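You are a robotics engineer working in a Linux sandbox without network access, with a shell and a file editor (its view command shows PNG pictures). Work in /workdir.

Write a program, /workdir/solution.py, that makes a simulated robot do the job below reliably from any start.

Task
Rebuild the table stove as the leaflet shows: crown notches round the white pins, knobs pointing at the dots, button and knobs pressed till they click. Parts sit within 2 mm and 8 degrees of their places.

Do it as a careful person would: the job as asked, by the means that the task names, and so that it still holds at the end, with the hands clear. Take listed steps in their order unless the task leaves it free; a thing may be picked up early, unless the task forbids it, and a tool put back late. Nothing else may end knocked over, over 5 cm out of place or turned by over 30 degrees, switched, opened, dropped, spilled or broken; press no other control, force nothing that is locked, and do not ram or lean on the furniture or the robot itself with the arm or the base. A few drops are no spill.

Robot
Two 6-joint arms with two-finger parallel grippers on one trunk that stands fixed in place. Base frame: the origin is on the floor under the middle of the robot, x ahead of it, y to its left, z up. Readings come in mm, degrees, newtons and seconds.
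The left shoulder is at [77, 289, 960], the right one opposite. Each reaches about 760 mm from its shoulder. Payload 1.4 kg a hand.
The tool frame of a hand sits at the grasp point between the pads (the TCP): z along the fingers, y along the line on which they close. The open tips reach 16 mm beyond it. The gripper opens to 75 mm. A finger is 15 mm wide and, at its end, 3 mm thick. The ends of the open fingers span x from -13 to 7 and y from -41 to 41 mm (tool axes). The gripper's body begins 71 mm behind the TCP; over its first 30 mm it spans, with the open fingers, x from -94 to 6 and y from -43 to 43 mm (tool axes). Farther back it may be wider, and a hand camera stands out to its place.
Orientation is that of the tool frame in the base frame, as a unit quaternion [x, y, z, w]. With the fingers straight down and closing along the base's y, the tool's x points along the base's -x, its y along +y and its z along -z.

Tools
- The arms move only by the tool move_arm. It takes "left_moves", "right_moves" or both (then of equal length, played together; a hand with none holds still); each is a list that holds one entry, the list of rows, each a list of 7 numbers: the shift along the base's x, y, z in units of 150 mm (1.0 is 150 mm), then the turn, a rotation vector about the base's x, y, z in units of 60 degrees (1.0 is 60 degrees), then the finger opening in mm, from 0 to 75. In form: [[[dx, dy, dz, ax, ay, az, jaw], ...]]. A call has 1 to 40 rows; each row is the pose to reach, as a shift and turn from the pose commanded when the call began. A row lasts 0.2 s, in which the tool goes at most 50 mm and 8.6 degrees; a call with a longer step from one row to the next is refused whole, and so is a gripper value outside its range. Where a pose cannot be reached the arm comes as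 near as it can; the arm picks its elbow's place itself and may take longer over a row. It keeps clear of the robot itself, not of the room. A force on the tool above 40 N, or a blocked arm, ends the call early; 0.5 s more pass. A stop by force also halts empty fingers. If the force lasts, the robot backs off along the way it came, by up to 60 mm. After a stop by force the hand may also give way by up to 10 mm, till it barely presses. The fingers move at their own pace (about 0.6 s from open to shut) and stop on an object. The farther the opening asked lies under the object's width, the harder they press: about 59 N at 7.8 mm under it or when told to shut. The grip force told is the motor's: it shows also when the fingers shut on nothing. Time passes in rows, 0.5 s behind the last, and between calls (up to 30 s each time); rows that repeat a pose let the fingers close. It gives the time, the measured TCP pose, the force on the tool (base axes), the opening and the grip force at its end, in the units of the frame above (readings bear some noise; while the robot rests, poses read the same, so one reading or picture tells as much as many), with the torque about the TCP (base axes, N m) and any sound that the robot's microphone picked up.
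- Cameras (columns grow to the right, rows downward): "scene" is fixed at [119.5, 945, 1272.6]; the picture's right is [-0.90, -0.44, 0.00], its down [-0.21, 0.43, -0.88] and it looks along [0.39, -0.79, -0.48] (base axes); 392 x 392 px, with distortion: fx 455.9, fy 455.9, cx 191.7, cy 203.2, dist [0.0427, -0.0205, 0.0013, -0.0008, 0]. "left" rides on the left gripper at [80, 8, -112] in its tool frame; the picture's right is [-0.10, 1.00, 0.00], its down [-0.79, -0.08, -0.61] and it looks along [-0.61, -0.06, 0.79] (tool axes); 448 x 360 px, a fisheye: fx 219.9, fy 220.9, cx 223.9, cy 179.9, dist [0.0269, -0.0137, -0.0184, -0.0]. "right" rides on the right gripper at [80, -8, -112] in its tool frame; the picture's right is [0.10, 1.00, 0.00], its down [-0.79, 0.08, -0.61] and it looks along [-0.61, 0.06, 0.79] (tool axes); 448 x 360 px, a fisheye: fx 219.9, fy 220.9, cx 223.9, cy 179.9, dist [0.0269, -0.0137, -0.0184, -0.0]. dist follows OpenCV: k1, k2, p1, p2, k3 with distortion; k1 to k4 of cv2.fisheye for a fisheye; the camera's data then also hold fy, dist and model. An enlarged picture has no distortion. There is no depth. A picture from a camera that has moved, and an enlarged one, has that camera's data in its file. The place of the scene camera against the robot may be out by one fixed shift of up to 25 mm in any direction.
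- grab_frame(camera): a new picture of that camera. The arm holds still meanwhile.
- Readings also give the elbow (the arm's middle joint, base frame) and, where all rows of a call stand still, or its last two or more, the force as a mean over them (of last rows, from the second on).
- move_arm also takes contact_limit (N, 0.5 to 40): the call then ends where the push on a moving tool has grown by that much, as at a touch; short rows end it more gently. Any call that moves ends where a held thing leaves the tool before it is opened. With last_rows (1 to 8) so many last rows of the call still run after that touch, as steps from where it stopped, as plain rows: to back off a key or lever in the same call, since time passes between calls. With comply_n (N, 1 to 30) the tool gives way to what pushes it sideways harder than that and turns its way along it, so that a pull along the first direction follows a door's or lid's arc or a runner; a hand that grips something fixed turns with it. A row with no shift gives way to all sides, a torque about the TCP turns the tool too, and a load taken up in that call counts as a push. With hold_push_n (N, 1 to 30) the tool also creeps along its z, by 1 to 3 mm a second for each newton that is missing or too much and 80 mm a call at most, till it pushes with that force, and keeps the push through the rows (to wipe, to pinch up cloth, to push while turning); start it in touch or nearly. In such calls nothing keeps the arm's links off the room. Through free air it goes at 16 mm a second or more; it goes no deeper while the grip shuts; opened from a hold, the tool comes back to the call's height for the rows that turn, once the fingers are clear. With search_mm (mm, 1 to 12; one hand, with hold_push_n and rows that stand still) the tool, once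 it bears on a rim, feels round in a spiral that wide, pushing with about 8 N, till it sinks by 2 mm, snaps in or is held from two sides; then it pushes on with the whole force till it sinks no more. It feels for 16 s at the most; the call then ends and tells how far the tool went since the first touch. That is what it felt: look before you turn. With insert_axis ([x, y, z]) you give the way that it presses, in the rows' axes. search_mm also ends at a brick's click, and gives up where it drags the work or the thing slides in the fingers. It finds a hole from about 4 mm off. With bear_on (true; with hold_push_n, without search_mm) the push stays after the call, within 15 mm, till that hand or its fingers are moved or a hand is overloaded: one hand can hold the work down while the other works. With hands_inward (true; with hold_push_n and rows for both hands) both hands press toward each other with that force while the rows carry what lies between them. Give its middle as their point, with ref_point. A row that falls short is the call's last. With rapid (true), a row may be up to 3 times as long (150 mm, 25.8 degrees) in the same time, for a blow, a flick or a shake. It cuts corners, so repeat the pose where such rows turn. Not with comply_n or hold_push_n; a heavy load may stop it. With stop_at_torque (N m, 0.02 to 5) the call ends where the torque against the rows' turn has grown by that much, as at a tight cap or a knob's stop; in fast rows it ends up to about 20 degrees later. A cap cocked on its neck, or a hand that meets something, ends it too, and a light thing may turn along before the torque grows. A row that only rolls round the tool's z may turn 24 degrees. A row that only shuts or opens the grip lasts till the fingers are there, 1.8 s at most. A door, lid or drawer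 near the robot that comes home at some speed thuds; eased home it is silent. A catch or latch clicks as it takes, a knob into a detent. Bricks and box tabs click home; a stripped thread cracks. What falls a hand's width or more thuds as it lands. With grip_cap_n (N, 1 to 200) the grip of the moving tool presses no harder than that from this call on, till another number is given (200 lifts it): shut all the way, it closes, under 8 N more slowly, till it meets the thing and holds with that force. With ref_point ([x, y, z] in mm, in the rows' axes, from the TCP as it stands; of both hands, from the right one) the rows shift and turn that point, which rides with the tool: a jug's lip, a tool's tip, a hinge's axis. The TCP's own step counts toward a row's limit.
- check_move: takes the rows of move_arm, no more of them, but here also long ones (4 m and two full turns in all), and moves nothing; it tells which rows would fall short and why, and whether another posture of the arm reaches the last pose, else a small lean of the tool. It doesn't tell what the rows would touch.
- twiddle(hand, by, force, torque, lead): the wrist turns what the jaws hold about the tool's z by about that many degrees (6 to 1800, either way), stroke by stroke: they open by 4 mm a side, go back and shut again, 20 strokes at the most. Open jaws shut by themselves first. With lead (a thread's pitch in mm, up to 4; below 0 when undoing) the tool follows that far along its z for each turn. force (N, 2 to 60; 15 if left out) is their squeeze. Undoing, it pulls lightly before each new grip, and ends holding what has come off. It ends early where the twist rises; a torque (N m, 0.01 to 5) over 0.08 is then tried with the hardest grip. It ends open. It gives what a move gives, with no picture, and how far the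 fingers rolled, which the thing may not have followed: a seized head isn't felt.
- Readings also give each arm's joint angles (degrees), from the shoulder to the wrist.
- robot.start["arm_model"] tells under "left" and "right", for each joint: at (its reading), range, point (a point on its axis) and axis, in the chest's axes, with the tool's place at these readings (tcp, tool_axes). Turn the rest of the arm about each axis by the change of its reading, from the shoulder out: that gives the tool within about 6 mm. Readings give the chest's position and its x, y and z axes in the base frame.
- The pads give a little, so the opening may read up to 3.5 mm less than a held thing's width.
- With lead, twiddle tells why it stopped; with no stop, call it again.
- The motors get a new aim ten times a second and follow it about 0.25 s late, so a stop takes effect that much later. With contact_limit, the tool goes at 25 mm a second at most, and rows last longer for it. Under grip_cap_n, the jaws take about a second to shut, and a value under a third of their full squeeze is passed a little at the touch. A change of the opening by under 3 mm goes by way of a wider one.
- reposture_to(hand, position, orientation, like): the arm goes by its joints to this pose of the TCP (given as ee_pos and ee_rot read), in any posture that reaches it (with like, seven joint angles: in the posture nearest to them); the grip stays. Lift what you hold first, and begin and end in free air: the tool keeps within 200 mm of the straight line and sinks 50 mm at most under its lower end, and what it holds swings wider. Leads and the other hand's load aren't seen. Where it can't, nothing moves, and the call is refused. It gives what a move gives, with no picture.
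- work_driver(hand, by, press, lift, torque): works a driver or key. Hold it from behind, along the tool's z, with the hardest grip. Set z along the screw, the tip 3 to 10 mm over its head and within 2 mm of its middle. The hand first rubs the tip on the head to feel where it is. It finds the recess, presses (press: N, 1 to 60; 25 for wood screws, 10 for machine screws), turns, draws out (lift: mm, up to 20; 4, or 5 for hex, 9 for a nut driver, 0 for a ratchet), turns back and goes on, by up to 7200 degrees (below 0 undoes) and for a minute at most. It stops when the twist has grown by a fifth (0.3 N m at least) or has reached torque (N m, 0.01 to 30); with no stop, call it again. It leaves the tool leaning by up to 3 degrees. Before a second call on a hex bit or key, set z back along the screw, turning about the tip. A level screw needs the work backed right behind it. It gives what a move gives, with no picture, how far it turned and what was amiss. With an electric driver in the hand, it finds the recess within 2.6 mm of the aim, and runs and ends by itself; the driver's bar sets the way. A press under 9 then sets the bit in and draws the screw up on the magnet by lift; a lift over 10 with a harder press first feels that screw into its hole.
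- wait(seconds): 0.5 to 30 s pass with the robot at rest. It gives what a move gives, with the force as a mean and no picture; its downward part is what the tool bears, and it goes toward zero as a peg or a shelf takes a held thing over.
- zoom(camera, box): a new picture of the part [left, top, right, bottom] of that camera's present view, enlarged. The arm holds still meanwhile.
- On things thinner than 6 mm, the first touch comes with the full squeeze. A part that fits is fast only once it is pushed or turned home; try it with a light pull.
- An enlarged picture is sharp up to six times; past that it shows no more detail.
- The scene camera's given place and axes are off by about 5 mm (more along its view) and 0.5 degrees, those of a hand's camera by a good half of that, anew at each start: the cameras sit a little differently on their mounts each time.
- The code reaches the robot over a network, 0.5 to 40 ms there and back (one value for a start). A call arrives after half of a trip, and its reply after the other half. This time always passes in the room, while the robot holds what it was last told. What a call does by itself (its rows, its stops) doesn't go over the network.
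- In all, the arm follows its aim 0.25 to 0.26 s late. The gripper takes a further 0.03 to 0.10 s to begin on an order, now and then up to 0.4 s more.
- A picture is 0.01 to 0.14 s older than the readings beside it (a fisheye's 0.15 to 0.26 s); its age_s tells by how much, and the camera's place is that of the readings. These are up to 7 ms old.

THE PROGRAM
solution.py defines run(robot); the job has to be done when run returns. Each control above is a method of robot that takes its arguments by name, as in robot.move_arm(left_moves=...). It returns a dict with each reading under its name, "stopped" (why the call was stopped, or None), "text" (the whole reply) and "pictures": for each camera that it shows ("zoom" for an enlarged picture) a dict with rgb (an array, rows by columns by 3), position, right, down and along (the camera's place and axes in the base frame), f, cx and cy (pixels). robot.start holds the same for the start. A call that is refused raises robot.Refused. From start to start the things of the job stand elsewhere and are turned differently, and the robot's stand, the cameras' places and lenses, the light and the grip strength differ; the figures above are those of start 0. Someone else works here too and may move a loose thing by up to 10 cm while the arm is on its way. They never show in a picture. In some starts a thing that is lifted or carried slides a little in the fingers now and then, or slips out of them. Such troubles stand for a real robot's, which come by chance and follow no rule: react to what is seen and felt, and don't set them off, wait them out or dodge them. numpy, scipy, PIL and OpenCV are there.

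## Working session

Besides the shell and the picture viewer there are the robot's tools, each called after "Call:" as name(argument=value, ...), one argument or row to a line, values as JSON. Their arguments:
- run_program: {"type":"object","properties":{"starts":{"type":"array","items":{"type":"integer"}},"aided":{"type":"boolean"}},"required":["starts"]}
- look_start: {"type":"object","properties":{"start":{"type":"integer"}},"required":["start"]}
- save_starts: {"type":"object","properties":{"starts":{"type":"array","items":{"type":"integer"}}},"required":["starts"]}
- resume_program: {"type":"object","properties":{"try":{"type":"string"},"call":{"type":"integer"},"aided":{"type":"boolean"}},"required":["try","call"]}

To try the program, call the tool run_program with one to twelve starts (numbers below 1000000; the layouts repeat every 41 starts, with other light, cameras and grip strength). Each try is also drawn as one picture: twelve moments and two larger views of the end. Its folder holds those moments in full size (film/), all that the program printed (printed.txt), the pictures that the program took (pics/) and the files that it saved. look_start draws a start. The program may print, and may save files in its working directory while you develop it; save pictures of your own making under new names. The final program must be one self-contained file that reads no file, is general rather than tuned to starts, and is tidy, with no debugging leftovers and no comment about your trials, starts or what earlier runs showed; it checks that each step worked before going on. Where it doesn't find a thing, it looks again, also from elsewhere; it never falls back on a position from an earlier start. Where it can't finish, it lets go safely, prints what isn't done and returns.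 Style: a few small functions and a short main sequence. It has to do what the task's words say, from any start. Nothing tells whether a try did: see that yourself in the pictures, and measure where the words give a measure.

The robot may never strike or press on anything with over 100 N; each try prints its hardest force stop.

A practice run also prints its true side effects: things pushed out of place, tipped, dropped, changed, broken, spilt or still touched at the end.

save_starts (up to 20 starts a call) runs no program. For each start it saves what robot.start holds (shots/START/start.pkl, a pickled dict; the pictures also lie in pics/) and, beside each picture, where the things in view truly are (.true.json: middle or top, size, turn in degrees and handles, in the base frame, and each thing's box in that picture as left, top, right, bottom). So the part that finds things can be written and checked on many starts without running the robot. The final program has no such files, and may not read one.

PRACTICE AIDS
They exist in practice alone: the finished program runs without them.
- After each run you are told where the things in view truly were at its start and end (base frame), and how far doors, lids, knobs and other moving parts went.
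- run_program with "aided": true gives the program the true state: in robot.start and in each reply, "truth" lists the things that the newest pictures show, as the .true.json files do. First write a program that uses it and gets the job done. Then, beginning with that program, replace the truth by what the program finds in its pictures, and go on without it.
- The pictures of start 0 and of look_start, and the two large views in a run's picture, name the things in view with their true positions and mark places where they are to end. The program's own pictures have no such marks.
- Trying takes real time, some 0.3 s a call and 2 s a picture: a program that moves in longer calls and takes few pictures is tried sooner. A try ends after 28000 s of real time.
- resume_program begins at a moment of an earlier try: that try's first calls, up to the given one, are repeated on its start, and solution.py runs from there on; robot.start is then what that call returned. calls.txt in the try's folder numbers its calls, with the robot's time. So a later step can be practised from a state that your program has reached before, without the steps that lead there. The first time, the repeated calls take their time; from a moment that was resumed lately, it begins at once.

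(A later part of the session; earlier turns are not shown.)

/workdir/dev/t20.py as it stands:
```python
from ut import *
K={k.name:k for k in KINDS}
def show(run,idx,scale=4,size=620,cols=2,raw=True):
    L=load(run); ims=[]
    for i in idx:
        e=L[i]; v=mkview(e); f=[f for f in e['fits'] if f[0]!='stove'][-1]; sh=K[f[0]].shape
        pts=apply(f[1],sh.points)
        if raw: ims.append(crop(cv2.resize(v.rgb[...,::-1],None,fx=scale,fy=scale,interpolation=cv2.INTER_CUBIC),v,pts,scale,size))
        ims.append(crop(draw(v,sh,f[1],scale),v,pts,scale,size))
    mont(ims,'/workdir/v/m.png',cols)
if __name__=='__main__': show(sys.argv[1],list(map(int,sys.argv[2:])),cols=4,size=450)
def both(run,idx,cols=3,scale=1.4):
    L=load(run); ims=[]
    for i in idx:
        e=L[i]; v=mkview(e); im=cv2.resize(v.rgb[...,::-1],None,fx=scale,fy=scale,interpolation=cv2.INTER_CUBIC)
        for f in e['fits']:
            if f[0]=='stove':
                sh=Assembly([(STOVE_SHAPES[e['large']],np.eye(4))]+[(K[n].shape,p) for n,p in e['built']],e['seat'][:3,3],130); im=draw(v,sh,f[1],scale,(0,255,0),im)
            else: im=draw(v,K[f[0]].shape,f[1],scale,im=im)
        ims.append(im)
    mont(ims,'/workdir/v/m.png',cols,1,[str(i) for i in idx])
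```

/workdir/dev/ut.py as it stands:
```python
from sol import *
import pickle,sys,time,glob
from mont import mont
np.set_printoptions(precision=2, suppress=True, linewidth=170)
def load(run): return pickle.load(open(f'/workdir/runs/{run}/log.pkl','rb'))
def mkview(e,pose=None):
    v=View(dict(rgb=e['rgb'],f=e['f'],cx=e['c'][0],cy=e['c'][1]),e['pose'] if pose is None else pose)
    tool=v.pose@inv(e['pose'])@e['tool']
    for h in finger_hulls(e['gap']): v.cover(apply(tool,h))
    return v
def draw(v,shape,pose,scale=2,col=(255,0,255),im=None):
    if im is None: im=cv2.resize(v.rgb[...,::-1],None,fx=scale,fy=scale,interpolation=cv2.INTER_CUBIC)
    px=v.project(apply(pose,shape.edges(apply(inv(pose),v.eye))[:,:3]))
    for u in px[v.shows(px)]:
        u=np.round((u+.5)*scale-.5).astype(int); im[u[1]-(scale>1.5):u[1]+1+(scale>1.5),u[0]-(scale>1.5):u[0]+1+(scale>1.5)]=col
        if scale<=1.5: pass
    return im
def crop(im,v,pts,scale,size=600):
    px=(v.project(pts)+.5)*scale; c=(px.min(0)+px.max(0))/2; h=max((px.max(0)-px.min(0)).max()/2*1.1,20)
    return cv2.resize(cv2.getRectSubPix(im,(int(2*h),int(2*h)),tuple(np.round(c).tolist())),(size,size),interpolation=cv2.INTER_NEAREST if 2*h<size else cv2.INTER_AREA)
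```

Call:
run_program(
  starts=[4,9,0,18,19,1,27,26],
)

```text
start 4: the program ran to its end; ended at 997 s after 658 calls; force stops 0; side effects: none; picture: runs/017_start4/film.png
truly, at the start (base frame, mm): table stove middle [535.0, 80.0, 784.0], turned -90.0 degrees; large burner crown middle [620.0, -234.0, 761.0], turned 171.0 degrees; large flame ring middle [407.0, -447.0, 745.0], turned 88.0 degrees; large stove cap middle [339.0, -83.0, 746.0], turned -173.0 degrees; stove pan support middle [640.0, 462.0, 771.0], turned 150.0 degrees; small burner crown middle [583.0, -350.0, 761.0], turned -74.0 degrees; small flame ring middle [345.0, -205.0, 745.0], turned 63.0 degrees; small stove cap middle [478.0, -279.0, 754.0], turned 14.0 degrees; stove pan support middle [397.0, 370.0, 775.0], turned 163.0 degrees; stove knob middle [444.0, -140.0, 758.0], turned -169.0 degrees; stove knob middle [354.0, -265.0, 755.0], turned 16.0 degrees; spark button middle [468.0, -348.0, 756.0], turned -135.0 degrees; burner board middle [510.0, -245.0, 747.0], turned -90.0 degrees
truly, at the end (base frame, mm): table stove middle [535.0, 80.0, 784.0], turned -90.0 degrees; large burner crown middle [553.0, 169.0, 817.0], turned -90.0 degrees; large flame ring middle [553.0, 169.0, 830.0], turned -154.0 degrees; large stove cap middle [552.0, 168.0, 836.0], turned -93.0 degrees; stove pan support middle [554.0, -8.0, 829.0], turned 90.0 degrees; small burner crown middle [553.0, -8.0, 817.0], turned -89.0 degrees; small flame ring middle [554.0, -8.0, 830.0], turned 126.0 degrees; small stove cap middle [555.0, -8.0, 836.0], turned -55.0 degrees; stove pan support middle [553.0, 168.0, 829.0], turned 90.0 degrees; stove knob middle [438.0,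 168.0, 813.0], turned -90.0 degrees; stove knob middle [438.0, -8.0, 813.0], turned -90.0 degrees; spark button middle [438.0, 80.0, 811.0], turned -66.0 degrees; burner board middle [513.0, -245.0, 747.0], turned -90.0 degrees; support board middle [516.0, 391.0, 744.0], turned -91.0 degrees
196 Trying again: the small crown doesn't sit right
238 Trying again: the large flame ring has left the fingers
658 END calls 658 pics 190 real 1555 cpu 177

start 9: the program ran to its end; ended at 958 s after 622 calls; force stops 0; side effects: none; picture: runs/017_start9/film.png
truly, at the start (base frame, mm): table stove middle [559.0, 128.0, 784.0], turned -90.0 degrees; large burner crown middle [632.0, -103.0, 761.0], turned 77.0 degrees; large flame ring middle [379.0, -135.0, 753.0], turned 140.0 degrees; large stove cap middle [546.0, -283.0, 754.0], turned 5.0 degrees; stove pan support middle [577.0, 486.0, 771.0], turned 98.0 degrees; small burner crown middle [621.0, -374.0, 753.0], turned 117.0 degrees; small flame ring middle [339.0, -284.0, 745.0], turned 174.0 degrees; small stove cap middle [573.0, -189.0, 754.0], turned -22.0 degrees; stove pan support middle [369.0, 424.0, 775.0], turned 39.0 degrees; stove knob middle [449.0, -149.0, 758.0], turned 30.0 degrees; stove knob middle [484.0, -246.0, 758.0], turned 105.0 degrees; spark button middle [412.0, -333.0, 748.0], turned -64.0 degrees; burner board middle [510.0, -195.0, 747.0], turned -90.0 degrees
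truly, at the end (base frame, mm): table stove middle [559.0, 128.0, 784.0], turned -90.0 degrees; large burner crown middle [632.0, -103.0, 761.0], turned 77.0 degrees; large flame ring middle [379.0, -135.0, 753.0], turned 140.0 degrees; large stove cap middle [546.0, -283.0, 754.0], turned 5.0 degrees; stove pan support middle [577.0, 486.0, 771.0], turned 98.0 degrees; small burner crown middle [577.0, 40.0, 828.0], turned 85.0 degrees; small flame ring middle [339.0, -284.0, 745.0], turned 174.0 degrees; small stove cap middle [573.0, -189.0, 754.0], turned -22.0 degrees; stove pan support middle [369.0, 424.0, 775.0], turned 39.0 degrees; stove knob middle [449.0, -149.0, 758.0], turned 30.0 degrees; stove knob middle [484.0, -246.0, 758.0], turned 105.0 degrees; spark button middle [412.0, -333.0, 748.0], turned -64.0 degrees; support board middle [501.0, 432.0, 744.0], turned -86.0 degrees; burner board middle [510.0, -195.0, 747.0], turned -90.0 degrees
120 Trying again: the small crown has left the fingers
268 Trying again: the small crown doesn't sit right
291 Trying again: the small crown can't be made out in the fingers
293 Trying again: the small crown lies otherwise than planned
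326 Trying again: the small crown doesn't sit right
364 Trying again: the small crown doesn't sit right
394 Trying again: the small crown doesn't sit right
424 Trying again: the small crown doesn't sit right
453 Trying again: the small crown doesn't sit right
485 Trying again: the small crown doesn't sit right
515 Trying again: the small crown doesn't sit right
560 Trying again: the small crown doesn't sit right
590 Trying again: the small crown doesn't sit right
621 Trying again: the small crown doesn't sit right
621 Not done: the small crown and what follows it.
622 END calls 622 pics 200 real 1561 cpu 233

start 0: the program ran to its end; ended at 746 s after 429 calls; force stops 0; side effects: none; picture: runs/017_start0/film.png
truly, at the start (base frame, mm): table stove middle [561.0, 148.0, 784.0], turned -90.0 degrees; large burner crown middle [660.0, -123.0, 761.0], turned 60.0 degrees; large flame ring middle [397.0, -249.0, 750.0], turned -180.0 degrees; large stove cap middle [578.0, -338.0, 746.0], turned 42.0 degrees; stove pan support middle [670.0, 468.0, 771.0], turned -28.0 degrees; small burner crown middle [660.0, -270.0, 761.0], turned -160.0 degrees; small flame ring middle [411.0, -311.0, 750.0], turned -135.0 degrees; small stove cap middle [747.0, -171.0, 746.0], turned 129.0 degrees; stove pan support middle [459.0, 513.0, 771.0], turned 162.0 degrees; stove knob middle [489.0, -94.0, 758.0], turned 75.0 degrees; stove knob middle [375.0, -112.0, 750.0], turned 27.0 degrees; spark button middle [504.0, -220.0, 756.0], turned -169.0 degrees; burner board middle [560.0, -195.0, 747.0], turned -90.0 degrees
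truly, at the end (base frame, mm): table stove middle [561.0, 148.0, 784.0], turned -90.0 degrees; large burner crown middle [579.0, 236.0, 817.0], turned -91.0 degrees; large flame ring middle [579.0, 236.0, 830.0], turned -12.0 degrees; large stove cap middle [578.0, -338.0, 746.0], turned 42.0 degrees; stove pan support middle [670.0, 468.0, 771.0], turned -28.0 degrees; small burner crown middle [579.0, 60.0, 817.0], turned -90.0 degrees; small flame ring middle [580.0, 60.0, 830.0], turned -3.0 degrees; small stove cap middle [753.0, -162.0, 746.0], turned 132.0 degrees; stove pan support middle [459.0, 513.0, 771.0], turned 162.0 degrees; stove knob middle [489.0, -94.0, 758.0], turned 75.0 degrees; stove knob middle [375.0, -112.0, 750.0], turned 27.0 degrees; spark button middle [504.0, -220.0, 756.0], turned -169.0 degrees; support board middle [544.0, 430.0, 744.0], turned -90.0 degrees
301 Trying again: the small cap didn't slide
311 Trying again: the small cap didn't slide
320 Trying again: the small cap didn't slide
329 Trying again: the small cap didn't slide
339 Trying again: the small cap didn't slide
349 Trying again: the small cap didn't slide
359 Trying again: the small cap didn't slide
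368 Trying again: the small cap didn't slide
384 Trying again: the small cap is not where it lay
399 Trying again: the small cap didn't slide
408 Trying again: the small cap didn't slide
417 Trying again: the small cap didn't slide
427 Trying again: the small cap didn't slide
427 Not done: the small cap and what follows it.
429 END calls 429 pics 117 real 1115 cpu 144

start 18: the program ran to its end; ended at 1973 s after 1088 calls; force stops 0; side effects: none; picture: runs/017_start18/film.png
truly, at the start (base frame, mm): table stove middle [522.0, 185.0, 784.0], turned 91.0 degrees; large burner crown middle [579.0, -88.0, 761.0], turned 110.0 degrees; large flame ring middle [390.0, -276.0, 749.0], turned -177.0 degrees; large stove cap middle [477.0, -73.0, 754.0], turned -120.0 degrees; stove pan support middle [604.0, 568.0, 771.0], turned 132.0 degrees; small burner crown middle [614.0, -320.0, 753.0], turned -111.0 degrees; small flame ring middle [583.0, -184.0, 753.0], turned 19.0 degrees; small stove cap middle [709.0, -77.0, 746.0], turned 143.0 degrees; stove pan support middle [398.0, 566.0, 771.0], turned 8.0 degrees; stove knob middle [391.0, -53.0, 758.0], turned -16.0 degrees; stove knob middle [324.0, -216.0, 750.0], turned -167.0 degrees; spark button middle [554.0, -286.0, 748.0], turned -67.0 degrees; burner board middle [510.0, -145.0, 747.0], turned -90.0 degrees
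truly, at the end (base frame, mm): table stove middle [522.0, 185.0, 784.0], turned 91.0 degrees; large burner crown middle [505.0, 97.0, 817.0], turned 89.0 degrees; large flame ring middle [505.0, 98.0, 830.0], turned 168.0 degrees; large stove cap middle [504.0, 97.0, 836.0], turned -154.0 degrees; stove pan support middle [604.0, 568.0, 771.0], turned 132.0 degrees; small burner crown middle [504.0, 273.0, 817.0], turned 89.0 degrees; small flame ring middle [504.0, 273.0, 830.0], turned -80.0 degrees; small stove cap middle [709.0, -77.0, 746.0], turned 143.0 degrees; stove pan support middle [398.0, 566.0, 771.0], turned 8.0 degrees; stove knob middle [391.0, -53.0, 758.0], turned -16.0 degrees; stove knob middle [324.0, -216.0, 750.0], turned -167.0 degrees; spark button middle [554.0, -286.0, 748.0], turned -67.0 degrees; support board middle [491.0, 492.0, 744.0], turned -90.0 degrees; burner board middle [510.0, -145.0, 747.0], turned -90.0 degrees
214 Trying again: the small crown has left the fingers
369 Trying again: the large flame ring is not where it lay
506 Trying again: the large cap doesn't sit right
521 Trying again: the large cap has left the fingers
1087 Not done: the large cap and what follows it.
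1088 END calls 1088 pics 440 real 2817 cpu 401

start 19: the program ran to its end; ended at 1253 s after 854 calls; force stops 0; side effects: none; picture: runs/017_start19/film.png
truly, at the start (base frame, mm): table stove middle [554.0, 185.0, 784.0], turned -178.0 degrees; large burner crown middle [662.0, -169.0, 761.0], turned -86.0 degrees; large flame ring middle [541.0, -368.0, 745.0], turned -73.0 degrees; large stove cap middle [588.0, -292.0, 754.0], turned 167.0 degrees; stove pan support middle [686.0, 479.0, 771.0], turned 142.0 degrees; small burner crown middle [679.0, -315.0, 753.0], turned 165.0 degrees; small flame ring middle [425.0, -297.0, 753.0], turned -179.0 degrees; small stove cap middle [747.0, -183.0, 746.0], turned -54.0 degrees; stove pan support middle [448.0, 488.0, 771.0], turned -178.0 degrees; stove knob middle [416.0, -88.0, 758.0], turned 74.0 degrees; stove knob middle [410.0, -201.0, 758.0], turned -133.0 degrees; spark button middle [472.0, -225.0, 756.0], turned 72.0 degrees; burner board middle [554.0, -189.0, 747.0], turned -93.0 degrees
truly, at the end (base frame, mm): table stove middle [554.0, 185.0, 784.0], turned -178.0 degrees; large burner crown middle [643.0, 169.0, 817.0], turned -179.0 degrees; large flame ring middle [643.0, 168.0, 830.0], turned -3.0 degrees; large stove cap middle [644.0, 168.0, 836.0], turned -22.0 degrees; stove pan support middle [467.0, 164.0, 829.0], turned 92.0 degrees; small burner crown middle [467.0, 165.0, 817.0], turned -177.0 degrees; small flame ring middle [467.0, 164.0, 830.0], turned -67.0 degrees; small stove cap middle [467.0, 164.0, 836.0], turned -28.0 degrees; stove pan support middle [643.0, 169.0, 829.0], turned 91.0 degrees; stove knob middle [639.0, 284.0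, 813.0], turned -178.0 degrees; stove knob middle [463.0, 279.0, 813.0], turned -178.0 degrees; spark button middle [551.0, 282.0, 811.0], turned -66.0 degrees; burner board middle [554.0, -190.0, 747.0], turned -93.0 degrees; support board middle [568.0, 441.0, 744.0], turned -89.0 degrees
197 Trying again: the small crown doesn't sit right
252 Trying again: the large flame ring is not where it lay
385 Trying again: the small cap didn't slide
395 Trying again: the small cap didn't slide
404 Trying again: the small cap didn't slide
413 Trying again: the small cap didn't slide
422 Trying again: the small cap didn't slide
432 Trying again: the small cap didn't slide
442 Trying again: the small cap didn't slide
452 Trying again: the small cap didn't slide
461 Trying again: the small cap didn't slide
508 Trying again: the small cap doesn't sit right
630 Trying again: the knob doesn't sit right
644 Trying again: the fingers missed the knob
771 Trying again: the button doesn't go in
854 END calls 854 pics 215 real 1966 cpu 207

start 1: the program ran to its end; ended at 921 s after 565 calls; force stops 0; side effects: none; picture: runs/017_start1/film.png
truly, at the start (base frame, mm): table stove middle [436.0, 181.0, 784.0], turned -89.0 degrees; large burner crown middle [496.0, -59.0, 761.0], turned 26.0 degrees; large flame ring middle [439.0, -185.0, 753.0], turned -71.0 degrees; large stove cap middle [333.0, -170.0, 754.0], turned 45.0 degrees; stove pan support middle [542.0, 552.0, 771.0], turned -137.0 degrees; small burner crown middle [539.0, -289.0, 753.0], turned -58.0 degrees; small flame ring middle [460.0, -283.0, 745.0], turned 173.0 degrees; small stove cap middle [364.0, -314.0, 746.0], turned -167.0 degrees; stove pan support middle [333.0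, 571.0, 771.0], turned 108.0 degrees; stove knob middle [341.0, -70.0, 758.0], turned -73.0 degrees; stove knob middle [268.0, -159.0, 758.0], turned 90.0 degrees; spark button middle [387.0, -274.0, 749.0], turned -8.0 degrees; burner board middle [410.0, -145.0, 747.0], turned -90.0 degrees; stove leaflet middle [687.0, 167.0, 873.0], turned -90.0 degrees; support board middle [424.0, 478.0, 744.0], turned -90.0 degrees
truly, at the end (base frame, mm): table stove middle [436.0, 181.0, 784.0], turned -89.0 degrees; large burner crown middle [452.0, 270.0, 817.0], turned -89.0 degrees; large flame ring middle [452.0, 270.0, 830.0], turned 93.0 degrees; large stove cap middle [453.0, 271.0, 836.0], turned 157.0 degrees; stove pan support middle [452.0, 269.0, 829.0], turned -179.0 degrees; small burner crown middle [456.0, 94.0, 817.0], turned -88.0 degrees; small flame ring middle [456.0, 94.0, 830.0], turned 167.0 degrees; small stove cap middle [456.0, 95.0, 836.0], turned 174.0 degrees; stove pan support middle [457.0, 94.0, 829.0], turned 1.0 degrees; stove knob middle [341.0, 91.0, 813.0], turned -89.0 degrees; stove knob middle [267.0, -158.0, 758.0], turned 90.0 degrees; spark button middle [387.0, -274.0, 749.0], turned -8.0 degrees; support board middle [424.0, 478.0, 744.0], turned -90.0 degrees; burner board middle [409.0, -144.0, 747.0], turned -90.0 degrees
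115 Trying again: the small crown is not where it lay
363 Trying again: the large cap lies otherwise than planned
486 Trying again: the button lies otherwise than planned
489 Trying again: the button lies otherwise than planned
491 Trying again: the button lies otherwise than planned
493 Trying again: the button lies otherwise than planned
496 Trying again: the button is not where it lay
505 Trying again: the button is not where it lay
514 Trying again: the button is not where it lay
524 Trying again: the button lies otherwise than planned
526 Trying again: the button lies otherwise than planned
542 Trying again: the fingers missed the button
546 Trying again: the button is not where it lay
559 Trying again: the button lies otherwise than planned
561 Trying again: the button lies otherwise than planned
564 Trying again: the button lies otherwise than planned
564 Not done: the button and what follows it.
565 END calls 565 pics 166 real 1483 cpu 184

start 27: the program ran to its end; ended at 1615 s after 873 calls; force stops 0; side effects: none; picture: runs/017_start27/film.png
truly, at the start (base frame, mm): table stove middle [429.0, 181.0, 784.0], turned -88.0 degrees; large burner crown middle [567.0, -80.0, 753.0], turned -99.0 degrees; large flame ring middle [452.0, -85.0, 753.0], turned 64.0 degrees; large stove cap middle [379.0, -147.0, 754.0], turned -106.0 degrees; stove pan support middle [595.0, 546.0, 771.0], turned 84.0 degrees; small burner crown middle [494.0, -327.0, 753.0], turned -102.0 degrees; small flame ring middle [284.0, -263.0, 751.0], turned -37.0 degrees; small stove cap middle [255.0, -156.0, 747.0], turned -63.0 degrees; stove pan support middle [290.0, 512.0, 771.0], turned 99.0 degrees; stove knob middle [390.0, -13.0, 754.0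], turned -87.0 degrees; stove knob middle [336.0, -209.0, 758.0], turned 90.0 degrees; spark button middle [338.0, -326.0, 748.0], turned -41.0 degrees; burner board middle [410.0, -145.0, 747.0], turned -90.0 degrees
truly, at the end (base frame, mm): table stove middle [429.0, 181.0, 784.0], turned -88.0 degrees; large burner crown middle [445.0, 270.0, 817.0], turned -88.0 degrees; large flame ring middle [445.0, 270.0, 830.0], turned 106.0 degrees; large stove cap middle [445.0, 270.0, 836.0], turned -105.0 degrees; stove pan support middle [445.0, 269.0, 829.0], turned 2.0 degrees; small burner crown middle [450.0, 94.0, 817.0], turned -88.0 degrees; small flame ring middle [450.0, 94.0, 830.0], turned 63.0 degrees; small stove cap middle [449.0, 94.0, 836.0], turned -33.0 degrees; stove pan support middle [451.0, 94.0, 829.0], turned 92.0 degrees; stove knob middle [390.0, -13.0, 754.0], turned -87.0 degrees; stove knob middle [335.0, 90.0, 813.0], turned -88.0 degrees; spark button middle [332.0, 178.0, 811.0], turned -129.0 degrees; support board middle [426.0, 500.0, 744.0], turned -85.0 degrees; burner board middle [410.0, -145.0, 747.0], turned -90.0 degrees
265 Trying again: the small cap lies otherwise than planned
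298 Trying again: the large cap lies otherwise than planned
463 Trying again: the knob is not where it lay
473 Trying again: the knob is not where it lay
554 Trying again: the knob is not where it lay
649 Trying again: the knob is not where it lay
662 Trying again: the knob is not where it lay
687 Trying again: the knob is not where it lay
714 Trying again: the knob is not where it lay
733 Trying again: the knob is not where it lay
828 Trying again: the knob is not where it lay
836 Trying again: the knob is not where it lay
850 Trying again: the knob is not where it lay
856 Trying again: the knob is not where it lay
864 Trying again: the knob is not where it lay
872 Trying again: the knob is not where it lay
872 Not done: the knob and what follows it.
873 END calls 873 pics 328 real 2430 cpu 355

start 26: the program ran to its end; ended at 876 s after 565 calls; force stops 0; side effects: none; picture: runs/017_start26/film.png
truly, at the start (base frame, mm): table stove middle [485.0, 130.0, 784.0], turned -90.0 degrees; large burner crown middle [535.0, -122.0, 761.0], turned 0.0 degrees; large flame ring middle [301.0, -296.0, 750.0], turned -164.0 degrees; large stove cap middle [457.0, -103.0, 760.0], turned -167.0 degrees; stove pan support middle [526.0, 416.0, 775.0], turned 104.0 degrees; small burner crown middle [723.0, -340.0, 753.0], turned 130.0 degrees; small flame ring middle [317.0, -85.0, 751.0], turned -17.0 degrees; small stove cap middle [643.0, -280.0, 746.0], turned 91.0 degrees; stove pan support middle [332.0, 525.0, 771.0], turned 45.0 degrees; stove knob middle [395.0, -124.0, 758.0], turned -175.0 degrees; stove knob middle [372.0, -299.0, 758.0], turned -77.0 degrees; spark button middle [336.0, -354.0, 748.0], turned -61.0 degrees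; burner board middle [460.0, -195.0, 747.0], turned -90.0 degrees
truly, at the end (base frame, mm): table stove middle [485.0, 130.0, 784.0], turned -90.0 degrees; large burner crown middle [503.0, 218.0, 817.0], turned -91.0 degrees; large flame ring middle [504.0, 218.0, 830.0], turned 5.0 degrees; large stove cap middle [504.0, 218.0, 836.0], turned -168.0 degrees; stove pan support middle [504.0, 42.0, 829.0], turned 0.0 degrees; small burner crown middle [503.0, 42.0, 817.0], turned -90.0 degrees; small flame ring middle [504.0, 42.0, 830.0], turned -118.0 degrees; small stove cap middle [505.0, 42.0, 836.0], turned 120.0 degrees; stove pan support middle [504.0, 218.0, 829.0], turned -90.0 degrees; stove knob middle [388.0, 218.0, 813.0], turned -90.0 degrees; stove knob middle [388.0, 42.0, 813.0], turned -90.0 degrees; spark button middle [388.0, 130.0, 811.0], turned -162.0 degrees; burner board middle [460.0, -195.0, 747.0], turned -90.0 degrees; support board middle [463.0, 440.0, 744.0], turned -92.0 degrees
489 Trying again: the button doesn't sit right
565 END calls 565 pics 153 real 1483 cpu 158
```

```bash
cd /workdir; sed -n 1,140p runs/017_start9/all.txt | cut -c1-190
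```

```text
  40  138 stove [563.1 126.8 802.1] 0.3 1 c [array([ 5., -7.,  0.]), array([-8.,  1., -1.])]
  80  231 v32 [ 340. -282.  740.] small flame ring 0.71 [ 338. -286.  739.] tilt 0
  82  237 v33 [ 412. -336.  740.] button 0.96 [ 412. -334.  740.] tilt 1
  84  246 v34 [640. -98. 748.] large crown 0.88 [ 635. -105.  746.] tilt 0
  86  253 v35 [ 372. -134.  748.] large flame ring 0.75 [ 378. -135.  748.] tilt 0
  88  260 v36 [ 574. -194.  748.] small cap 0.71 [ 576. -192.  744.] tilt 12
  90  264 v37 [ 484. -252.  748.] knob 0.87 [ 485. -247.  747.] tilt 0
  92  270 v38 [ 450. -152.  748.] knob 0.81 [ 449. -149.  747.] tilt 0
  95  278 v39 [576. 490. 748.] pan support 0.73 [575. 485. 743.] tilt 5
  98  286 v40 [ 620. -376.  740.] small crown 0.85 [ 621. -374.  737.] tilt 1
 101  293 v41 [374. 424. 748.] pan support 0.71 [367. 423. 748.] tilt 0
 103  298 v42 [596. -98. 748.] nothing
 105  302 v43 [444. 440. 748.] nothing
 108  311 v44 [ 546. -286.  748.] large cap 0.93 [ 547. -285.  746.] tilt 1
 108  311 LEG stop small crown right cost 11.0 tilt 29 [ 621. -374.  737.] -> [480.   0. 802.]
 110  317   v46 measure_loose 0.87 [-0.   0.1 -0.3  0.1  2.1 -0.1]
 114  320   v47 measure_loose 0.88 [ 0.  -0.   0.1 -0.9 -0.6  0.1]
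 117  323   lower short 0.3 [ 0.4 -0.4] F [-1.5 -0.3  0.8]
 119  327   move r {} [2.69 0.26] z 815.9 F [ 0.9  0.1 -0.5] stopped in row 5 (right hand): the held thing left the tool; the commanded pose is now the measured one
 119  327   gap 0.1 off [-0.1 -0.2 -0.1  1.1 -0.3 -0.3]
 120  330 Trying again: the small crown has left the fingers
 129  347 v51 [524.  76. 802.] nothing
 131  350 v52 [526. -10. 802.] nothing
 133  352 v53 [606.  -8. 802.] nothing
 135  354 v54 [550.  30. 802.] nothing
 137  357 v55 [610.  74. 802.] nothing
 139  360 v56 [456. 114. 802.] nothing
 141  363 v57 [580.  38. 802.] nothing
 143  366 v58 [458.  32. 802.] nothing
 145  368 v59 [558.  52. 802.] nothing
 147  371 v60 [554. -74. 740.] nothing
 149  374 v61 [372. -94. 748.] nothing
 151  376 v62 [ 412. -132.  748.] nothing
 153  379 v63 [596. -94. 748.] nothing
 155  381 v64 [ 472. -128.  748.] nothing
 157  384 v65 [ 446. -146.  748.] nothing
 159  388 v66 [ 506. -124.  748.] nothing
 161  391 v67 [424. -74. 740.] nothing
 209  489 v89 [530. 270. 802.] nothing
 211  492 v90 [534.  94. 802.] nothing
 213  496 v91 [620.  94. 802.] nothing
 215  499 v92 [616. 270. 802.] nothing
 217  502 v93 [530. 184. 802.] nothing
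 219  506 v94 [622. -22. 802.] nothing
 221  509 v95 [530. -16. 802.] nothing
 223  512 v96 [616. 186. 802.] nothing
 225  515 v97 [528.  70. 802.] nothing
 227  518 v98 [620.   2. 802.] nothing
 229  521 v99 [530.   2. 802.] nothing
 231  524 v100 [614.  70. 802.] nothing
 235  535 v101 [ 684. -352.  740.] small crown 0.68 [ 687. -347.  729.] tilt 1
 235  535 LEG seat small crown right cost 40.5 tilt 48 [ 687. -347.  729.] -> [581.  39. 804.]
 237  540   v103 measure_loose 0.58 [-0.2 -0.   0.  -0.1 -3.4 -1.4]
 241  544   v104 measure_loose 0.58 [-0.1 -0.  -0.   0.8  0.6  1. ]
 247  551   lower short -0.3 [ 0.1 -0.5] F [ 5.6  0.2 -2.1]
 249  554   gap 46.1 off [-0.  -0.5 -0.1  0.6 -0.9  1.5]
 251  558   v105 measure_held 0.49 [ 0.3 -0.1  0.   1.4  1.6 -0.3]
 252  558   v106 stove 0.81 [-0.2  0.4 -0.2 -0.9 -0.5 -1.3]
 256  562   v107 measure_held 0.51 [-0.   0.  -0.   0.2 -0.1 -0.3]
 257  562   v108 stove 0.77 [-0.2  0.4 -0.  -1.4  1.1 -0.9]
 261  566   insert True calls 1 [0.4 0.  5. ] F [-1.8 -1.4 -0.5]
 264  570   press True calls 3 [ 0.6 -0.9  2.3] F [-6.3 -2.3  6.4]
 267  573   v109 seated 0.58 [ 1.  -1.7 -0.  -0.4  0.3  3.8]
 268  573   v110 stove 0.82 [-0.2  0.4 -0.1 -1.3  0.2 -0.9]
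 268  573    seated? small crown 0.58 [ 0.64 -2.11 -0.28  0.34  0.14  6.11] across 5.1 along 3.4
 268  573 Trying again: the small crown doesn't sit right
 268  573 LEG seat small crown left cost 4.8 tilt 35 [580.  39. 809.] -> [581.  39. 804.]
 271  582   v112 measure_loose 0.62 [-0.3 -0.5  0.   2.4  0.3 -0.8]
 273  584   v113 measure_loose 0.56 [ 0.2 -0.1  0.  -0.6  1.  -2.2]
 279  591   lower short 0.8 [ 0.5 -0.6] F [ 2.  -1.6  0.2]
 281  594   gap 46.7 off [-0.  -0.1 -0.1 -0.   0.3 -0.5]
 283  595   v114 measure_held 0.22 [-0.4 -0.7  8.1  6.  -4.1  2.5]
 286  599   v115 measure_held 0.20 [-0.6 -0.7 10.8  5.6 -4.8  2.6]
 291  606 Trying again: the small crown can't be made out in the fingers
 291  606 LEG seat small crown left cost 5.8 tilt 35 [583.  40. 805.] -> [581.  39. 804.]
 293  609   v117 measure_loose 0.56 [  0.6 -10.    0.6   1.8  -0.6   3.8]
 293  609 Trying again: the small crown lies otherwise than planned
 293  609 LEG seat small crown left cost 7.4 tilt 35 [585.  39. 809.] -> [581.  39. 804.]
 295  612   v119 measure_loose 0.61 [-0.1 -0.3  0.   0.1  0.3  0.8]
 298  614   v120 measure_loose 0.60 [ 0.   0.1 -0.  -0.5  0.6 -1.2]
 305  621   lower short -0.7 [0.5 0.8] F [ 0.3 -1.5 -2.1]
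 307  624   gap 46.4 off [-0.1 -0.6  0.1  1.6 -0.9  1.4]
 309  626   v121 measure_held 0.47 [-1.1  0.   0.   0.1  0.1  1.5]
 310  626   v122 stove 0.81 [0.1 0.1 0.4 1.4 1.9 0.5]
 314  630   v123 measure_held 0.48 [-0.1 -0.1 -0.   0.5 -0.2 -0.2]
 315  630   v124 stove 0.79 [ 0.1 -0.   0.4  1.   1.1  0.6]
 319  635   insert True calls 1 [-0.5  0.3  5.2] F [ 0.3 -0.2  0.6]
 322  638   press True calls 3 [-0.3  1.1  2.7] F [-6.1  3.3  3.4]
 325  641   v125 seated 0.59 [-0.1 -0.4 -0.   0.7 -1.2  3.4]
 326  641   v126 stove 0.89 [0.  0.  0.4 1.2 1.  1. ]
 326  641    seated? small crown 0.59 [ 0.19 -0.91  0.08  0.51  0.07  5.75] across 4.3 along 3.8
 326  641 Trying again: the small crown doesn't sit right
 326  641 LEG seat small crown left cost 5.9 tilt 35 [582.  40. 811.] -> [581.  39. 804.]
 328  644   v128 measure_loose 0.60 [ 0.1  0.   4.6  0.4  1.9 -1.8]
 332  648   v129 measure_loose 0.57 [ 0.  -0.  -0.  -1.  -2.3 -0.3]
 338  655   lower short 1.6 [ 0.7 -0.4] F [-2.3  1.7 -0.5]
 340  658   gap 46.6 off [-0.2  0.1 -0.  -0.4  0.  -1.3]
 342  659   v130 measure_held 0.37 [-0.3 -0.3  0.  -1.4 -0.7  0.2]
 343  659   v131 stove 0.80 [0.1 0.  0.5 1.7 2.4 0.5]
 347  664   v132 measure_held 0.48 [-0.7  0.5  0.   0.6 -0.5 -0.8]
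 348  664   v133 stove 0.77 [ 0.  -0.1  0.4  1.6  1.5  1.1]
 352  667   v134 measure_held 0.47 [-0.  -0.1 -0.   0.4 -0.4 -0.1]
 353  667   v135 stove 0.79 [ 0.1 -0.   0.3  1.   0.8  0.7]
 357  673   insert True calls 1 [0.7 0.7 5. ] F [ 2.6 -1.8  3.7]
 359  675   move l {} [12.16  0.75] z 833.5 F [-4.6  0.6 17. ] 
 360  676   press True calls 3 [2.2 1.5 2.6] F [-5.9  3.1  7. ]
 363  679   v136 seated 0.56 [ -0.1 -12.4  -5.4   1.7  -1.3   4.2]
 364  679   v137 stove 0.90 [-0.  -0.   0.3  0.9  1.1  1.2]
 364  679    seated? small crown 0.56 [  0.42 -13.19  -4.96   4.27   0.02   6.33] across 5.2 along 3.3
 364  679 Trying again: the small crown doesn't sit right
 364  679 LEG seat small crown left cost 7.6 tilt 35 [586.  40. 811.] -> [581.  39. 804.]
 366  682   v139 measure_loose 0.60 [-0.1 -0.  -0.  -1.9 -1.2 -1.9]
 370  686   v140 measure_loose 0.60 [-0.1  0.2 -0.  -0.1  0.6  0.9]
 373  690   lower short -0.7 [-0.2 -0.3] F [-1.2  0.2  1. ]
 375  693   gap 47.0 off [-0.2 -0.   0.1  0.7 -0.5  1.6]
 377  695   v141 measure_held 0.46 [-1.5  1.3  0.   0.5 -0.6 -0.7]
 378  695   v142 stove 0.80 [0.1 0.  0.4 1.5 1.5 0.8]
 382  699   v143 measure_held 0.49 [-0.1 -0.1 -0.   0.8 -0.1 -0.6]
 383  699   v144 stove 0.77 [ 0.  -0.   0.2  0.6 -0.2  1.1]
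 387  705   insert True calls 1 [-0.3 -0.3  4. ] F [ 0.5 -0.3  0.9]
 390  708   press True calls 3 [2.4 0.2 2.7] F [-3.6  1.4  4.8]
 393  711   v145 seated 0.56 [-8.4 -9.1  0.  -0.5 -2.3  2.6]
 394  711   v146 stove 0.88 [ 0.   0.   0.2  0.5 -0.1  1.1]
 394  711    seated? small crown 0.56 [ -7.84 -10.27   0.07   2.51  -2.     5.39] across 3.9 along 3.3
 394  711 Trying again: the small crown doesn't sit right
 394  711 LEG seat small crown left cost 6.8 tilt 35 [584.  37. 810.] -> [581.  39. 804.]
 396  715   v148 measure_loose 0.60 [-0.1 -0.1 -0.   1.4  2.1 -1.3]
 399  717   v149 measure_loose 0.59 [ 0.1  0.  -0.  -0.5  0.4 -0.5]
 404  724   lower short -0.6 [0.3 0.1] F [-1.7  1.5 -0.6]
 406  726   gap 46.8 off [-0.   0.1 -0.2 -0.1  0.7  0.9]
 408  728   v150 measure_held 0.47 [ 2.   1.9  0.  -2.3 -0.9  1.3]
 409  728   v151 stove 0.80 [0.1 0.  0.2 0.6 0.4 0.8]
 412  732   v152 measure_held 0.48 [-0.1 -0.1  0.   0.5 -0.1 -0.3]
 413  732   v153 stove 0.79 [ 0.  -0.   0.5  1.5  2.1  1.1]
 417  737   insert True calls 1 [0.8 0.4 4.9] F [-0.8 -0.1  0.9]
 420  741   press True calls 3 [ 2.  -0.1  2.6] F [-3.8  0.9  5.1]
 423  744   v154 seated 0.60 [ -3.6 -11.6   2.    1.1  -0.5   3.2]
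 424  744   v155 stove 0.87 [ 0.  -0.   0.5  1.8  2.   1. ]
 424  744    seated? small crown 0.6 [ -3.92 -12.17   2.17   3.09  -0.65   5.96] across 4.4 along 3.6
 424  744 Trying again: the small crown doesn't sit right
```

```bash
cd /workdir/dev; python3 -c "
from t20 import *
show('017_start9',[47,101,104,109,113,129],cols=4,size=380)
"; sed -n 1,3p ../runs/017_start9/calls.txt; sed -n 117,123p ../runs/017_start9/calls.txt | cut -c1-300; ls ../runs/017_start9/ ../runs/017_start9/film
```

```text
1 2.4 s move_arm
2 6.9 s move_arm
3 7.0 s zoom
117 322.9 s move_arm
118 324.3 s move_arm
119 326.7 s move_arm
120 330.4 s move_arm
121 333.0 s move_arm
122 333.0 s zoom
123 336.7 s move_arm
../runs/017_start9/:
all.txt
calls.txt
film
film.png
log.pkl
pics
printed.txt
solution.py

../runs/017_start9/film:
00_0s.png
01_31s.png
02_75s.png
03_118s.png
04_154s.png
05_246s.png
06_306s.png
07_425s.png
08_540s.png
09_666s.png
10_910s.png
11_958s.png
```

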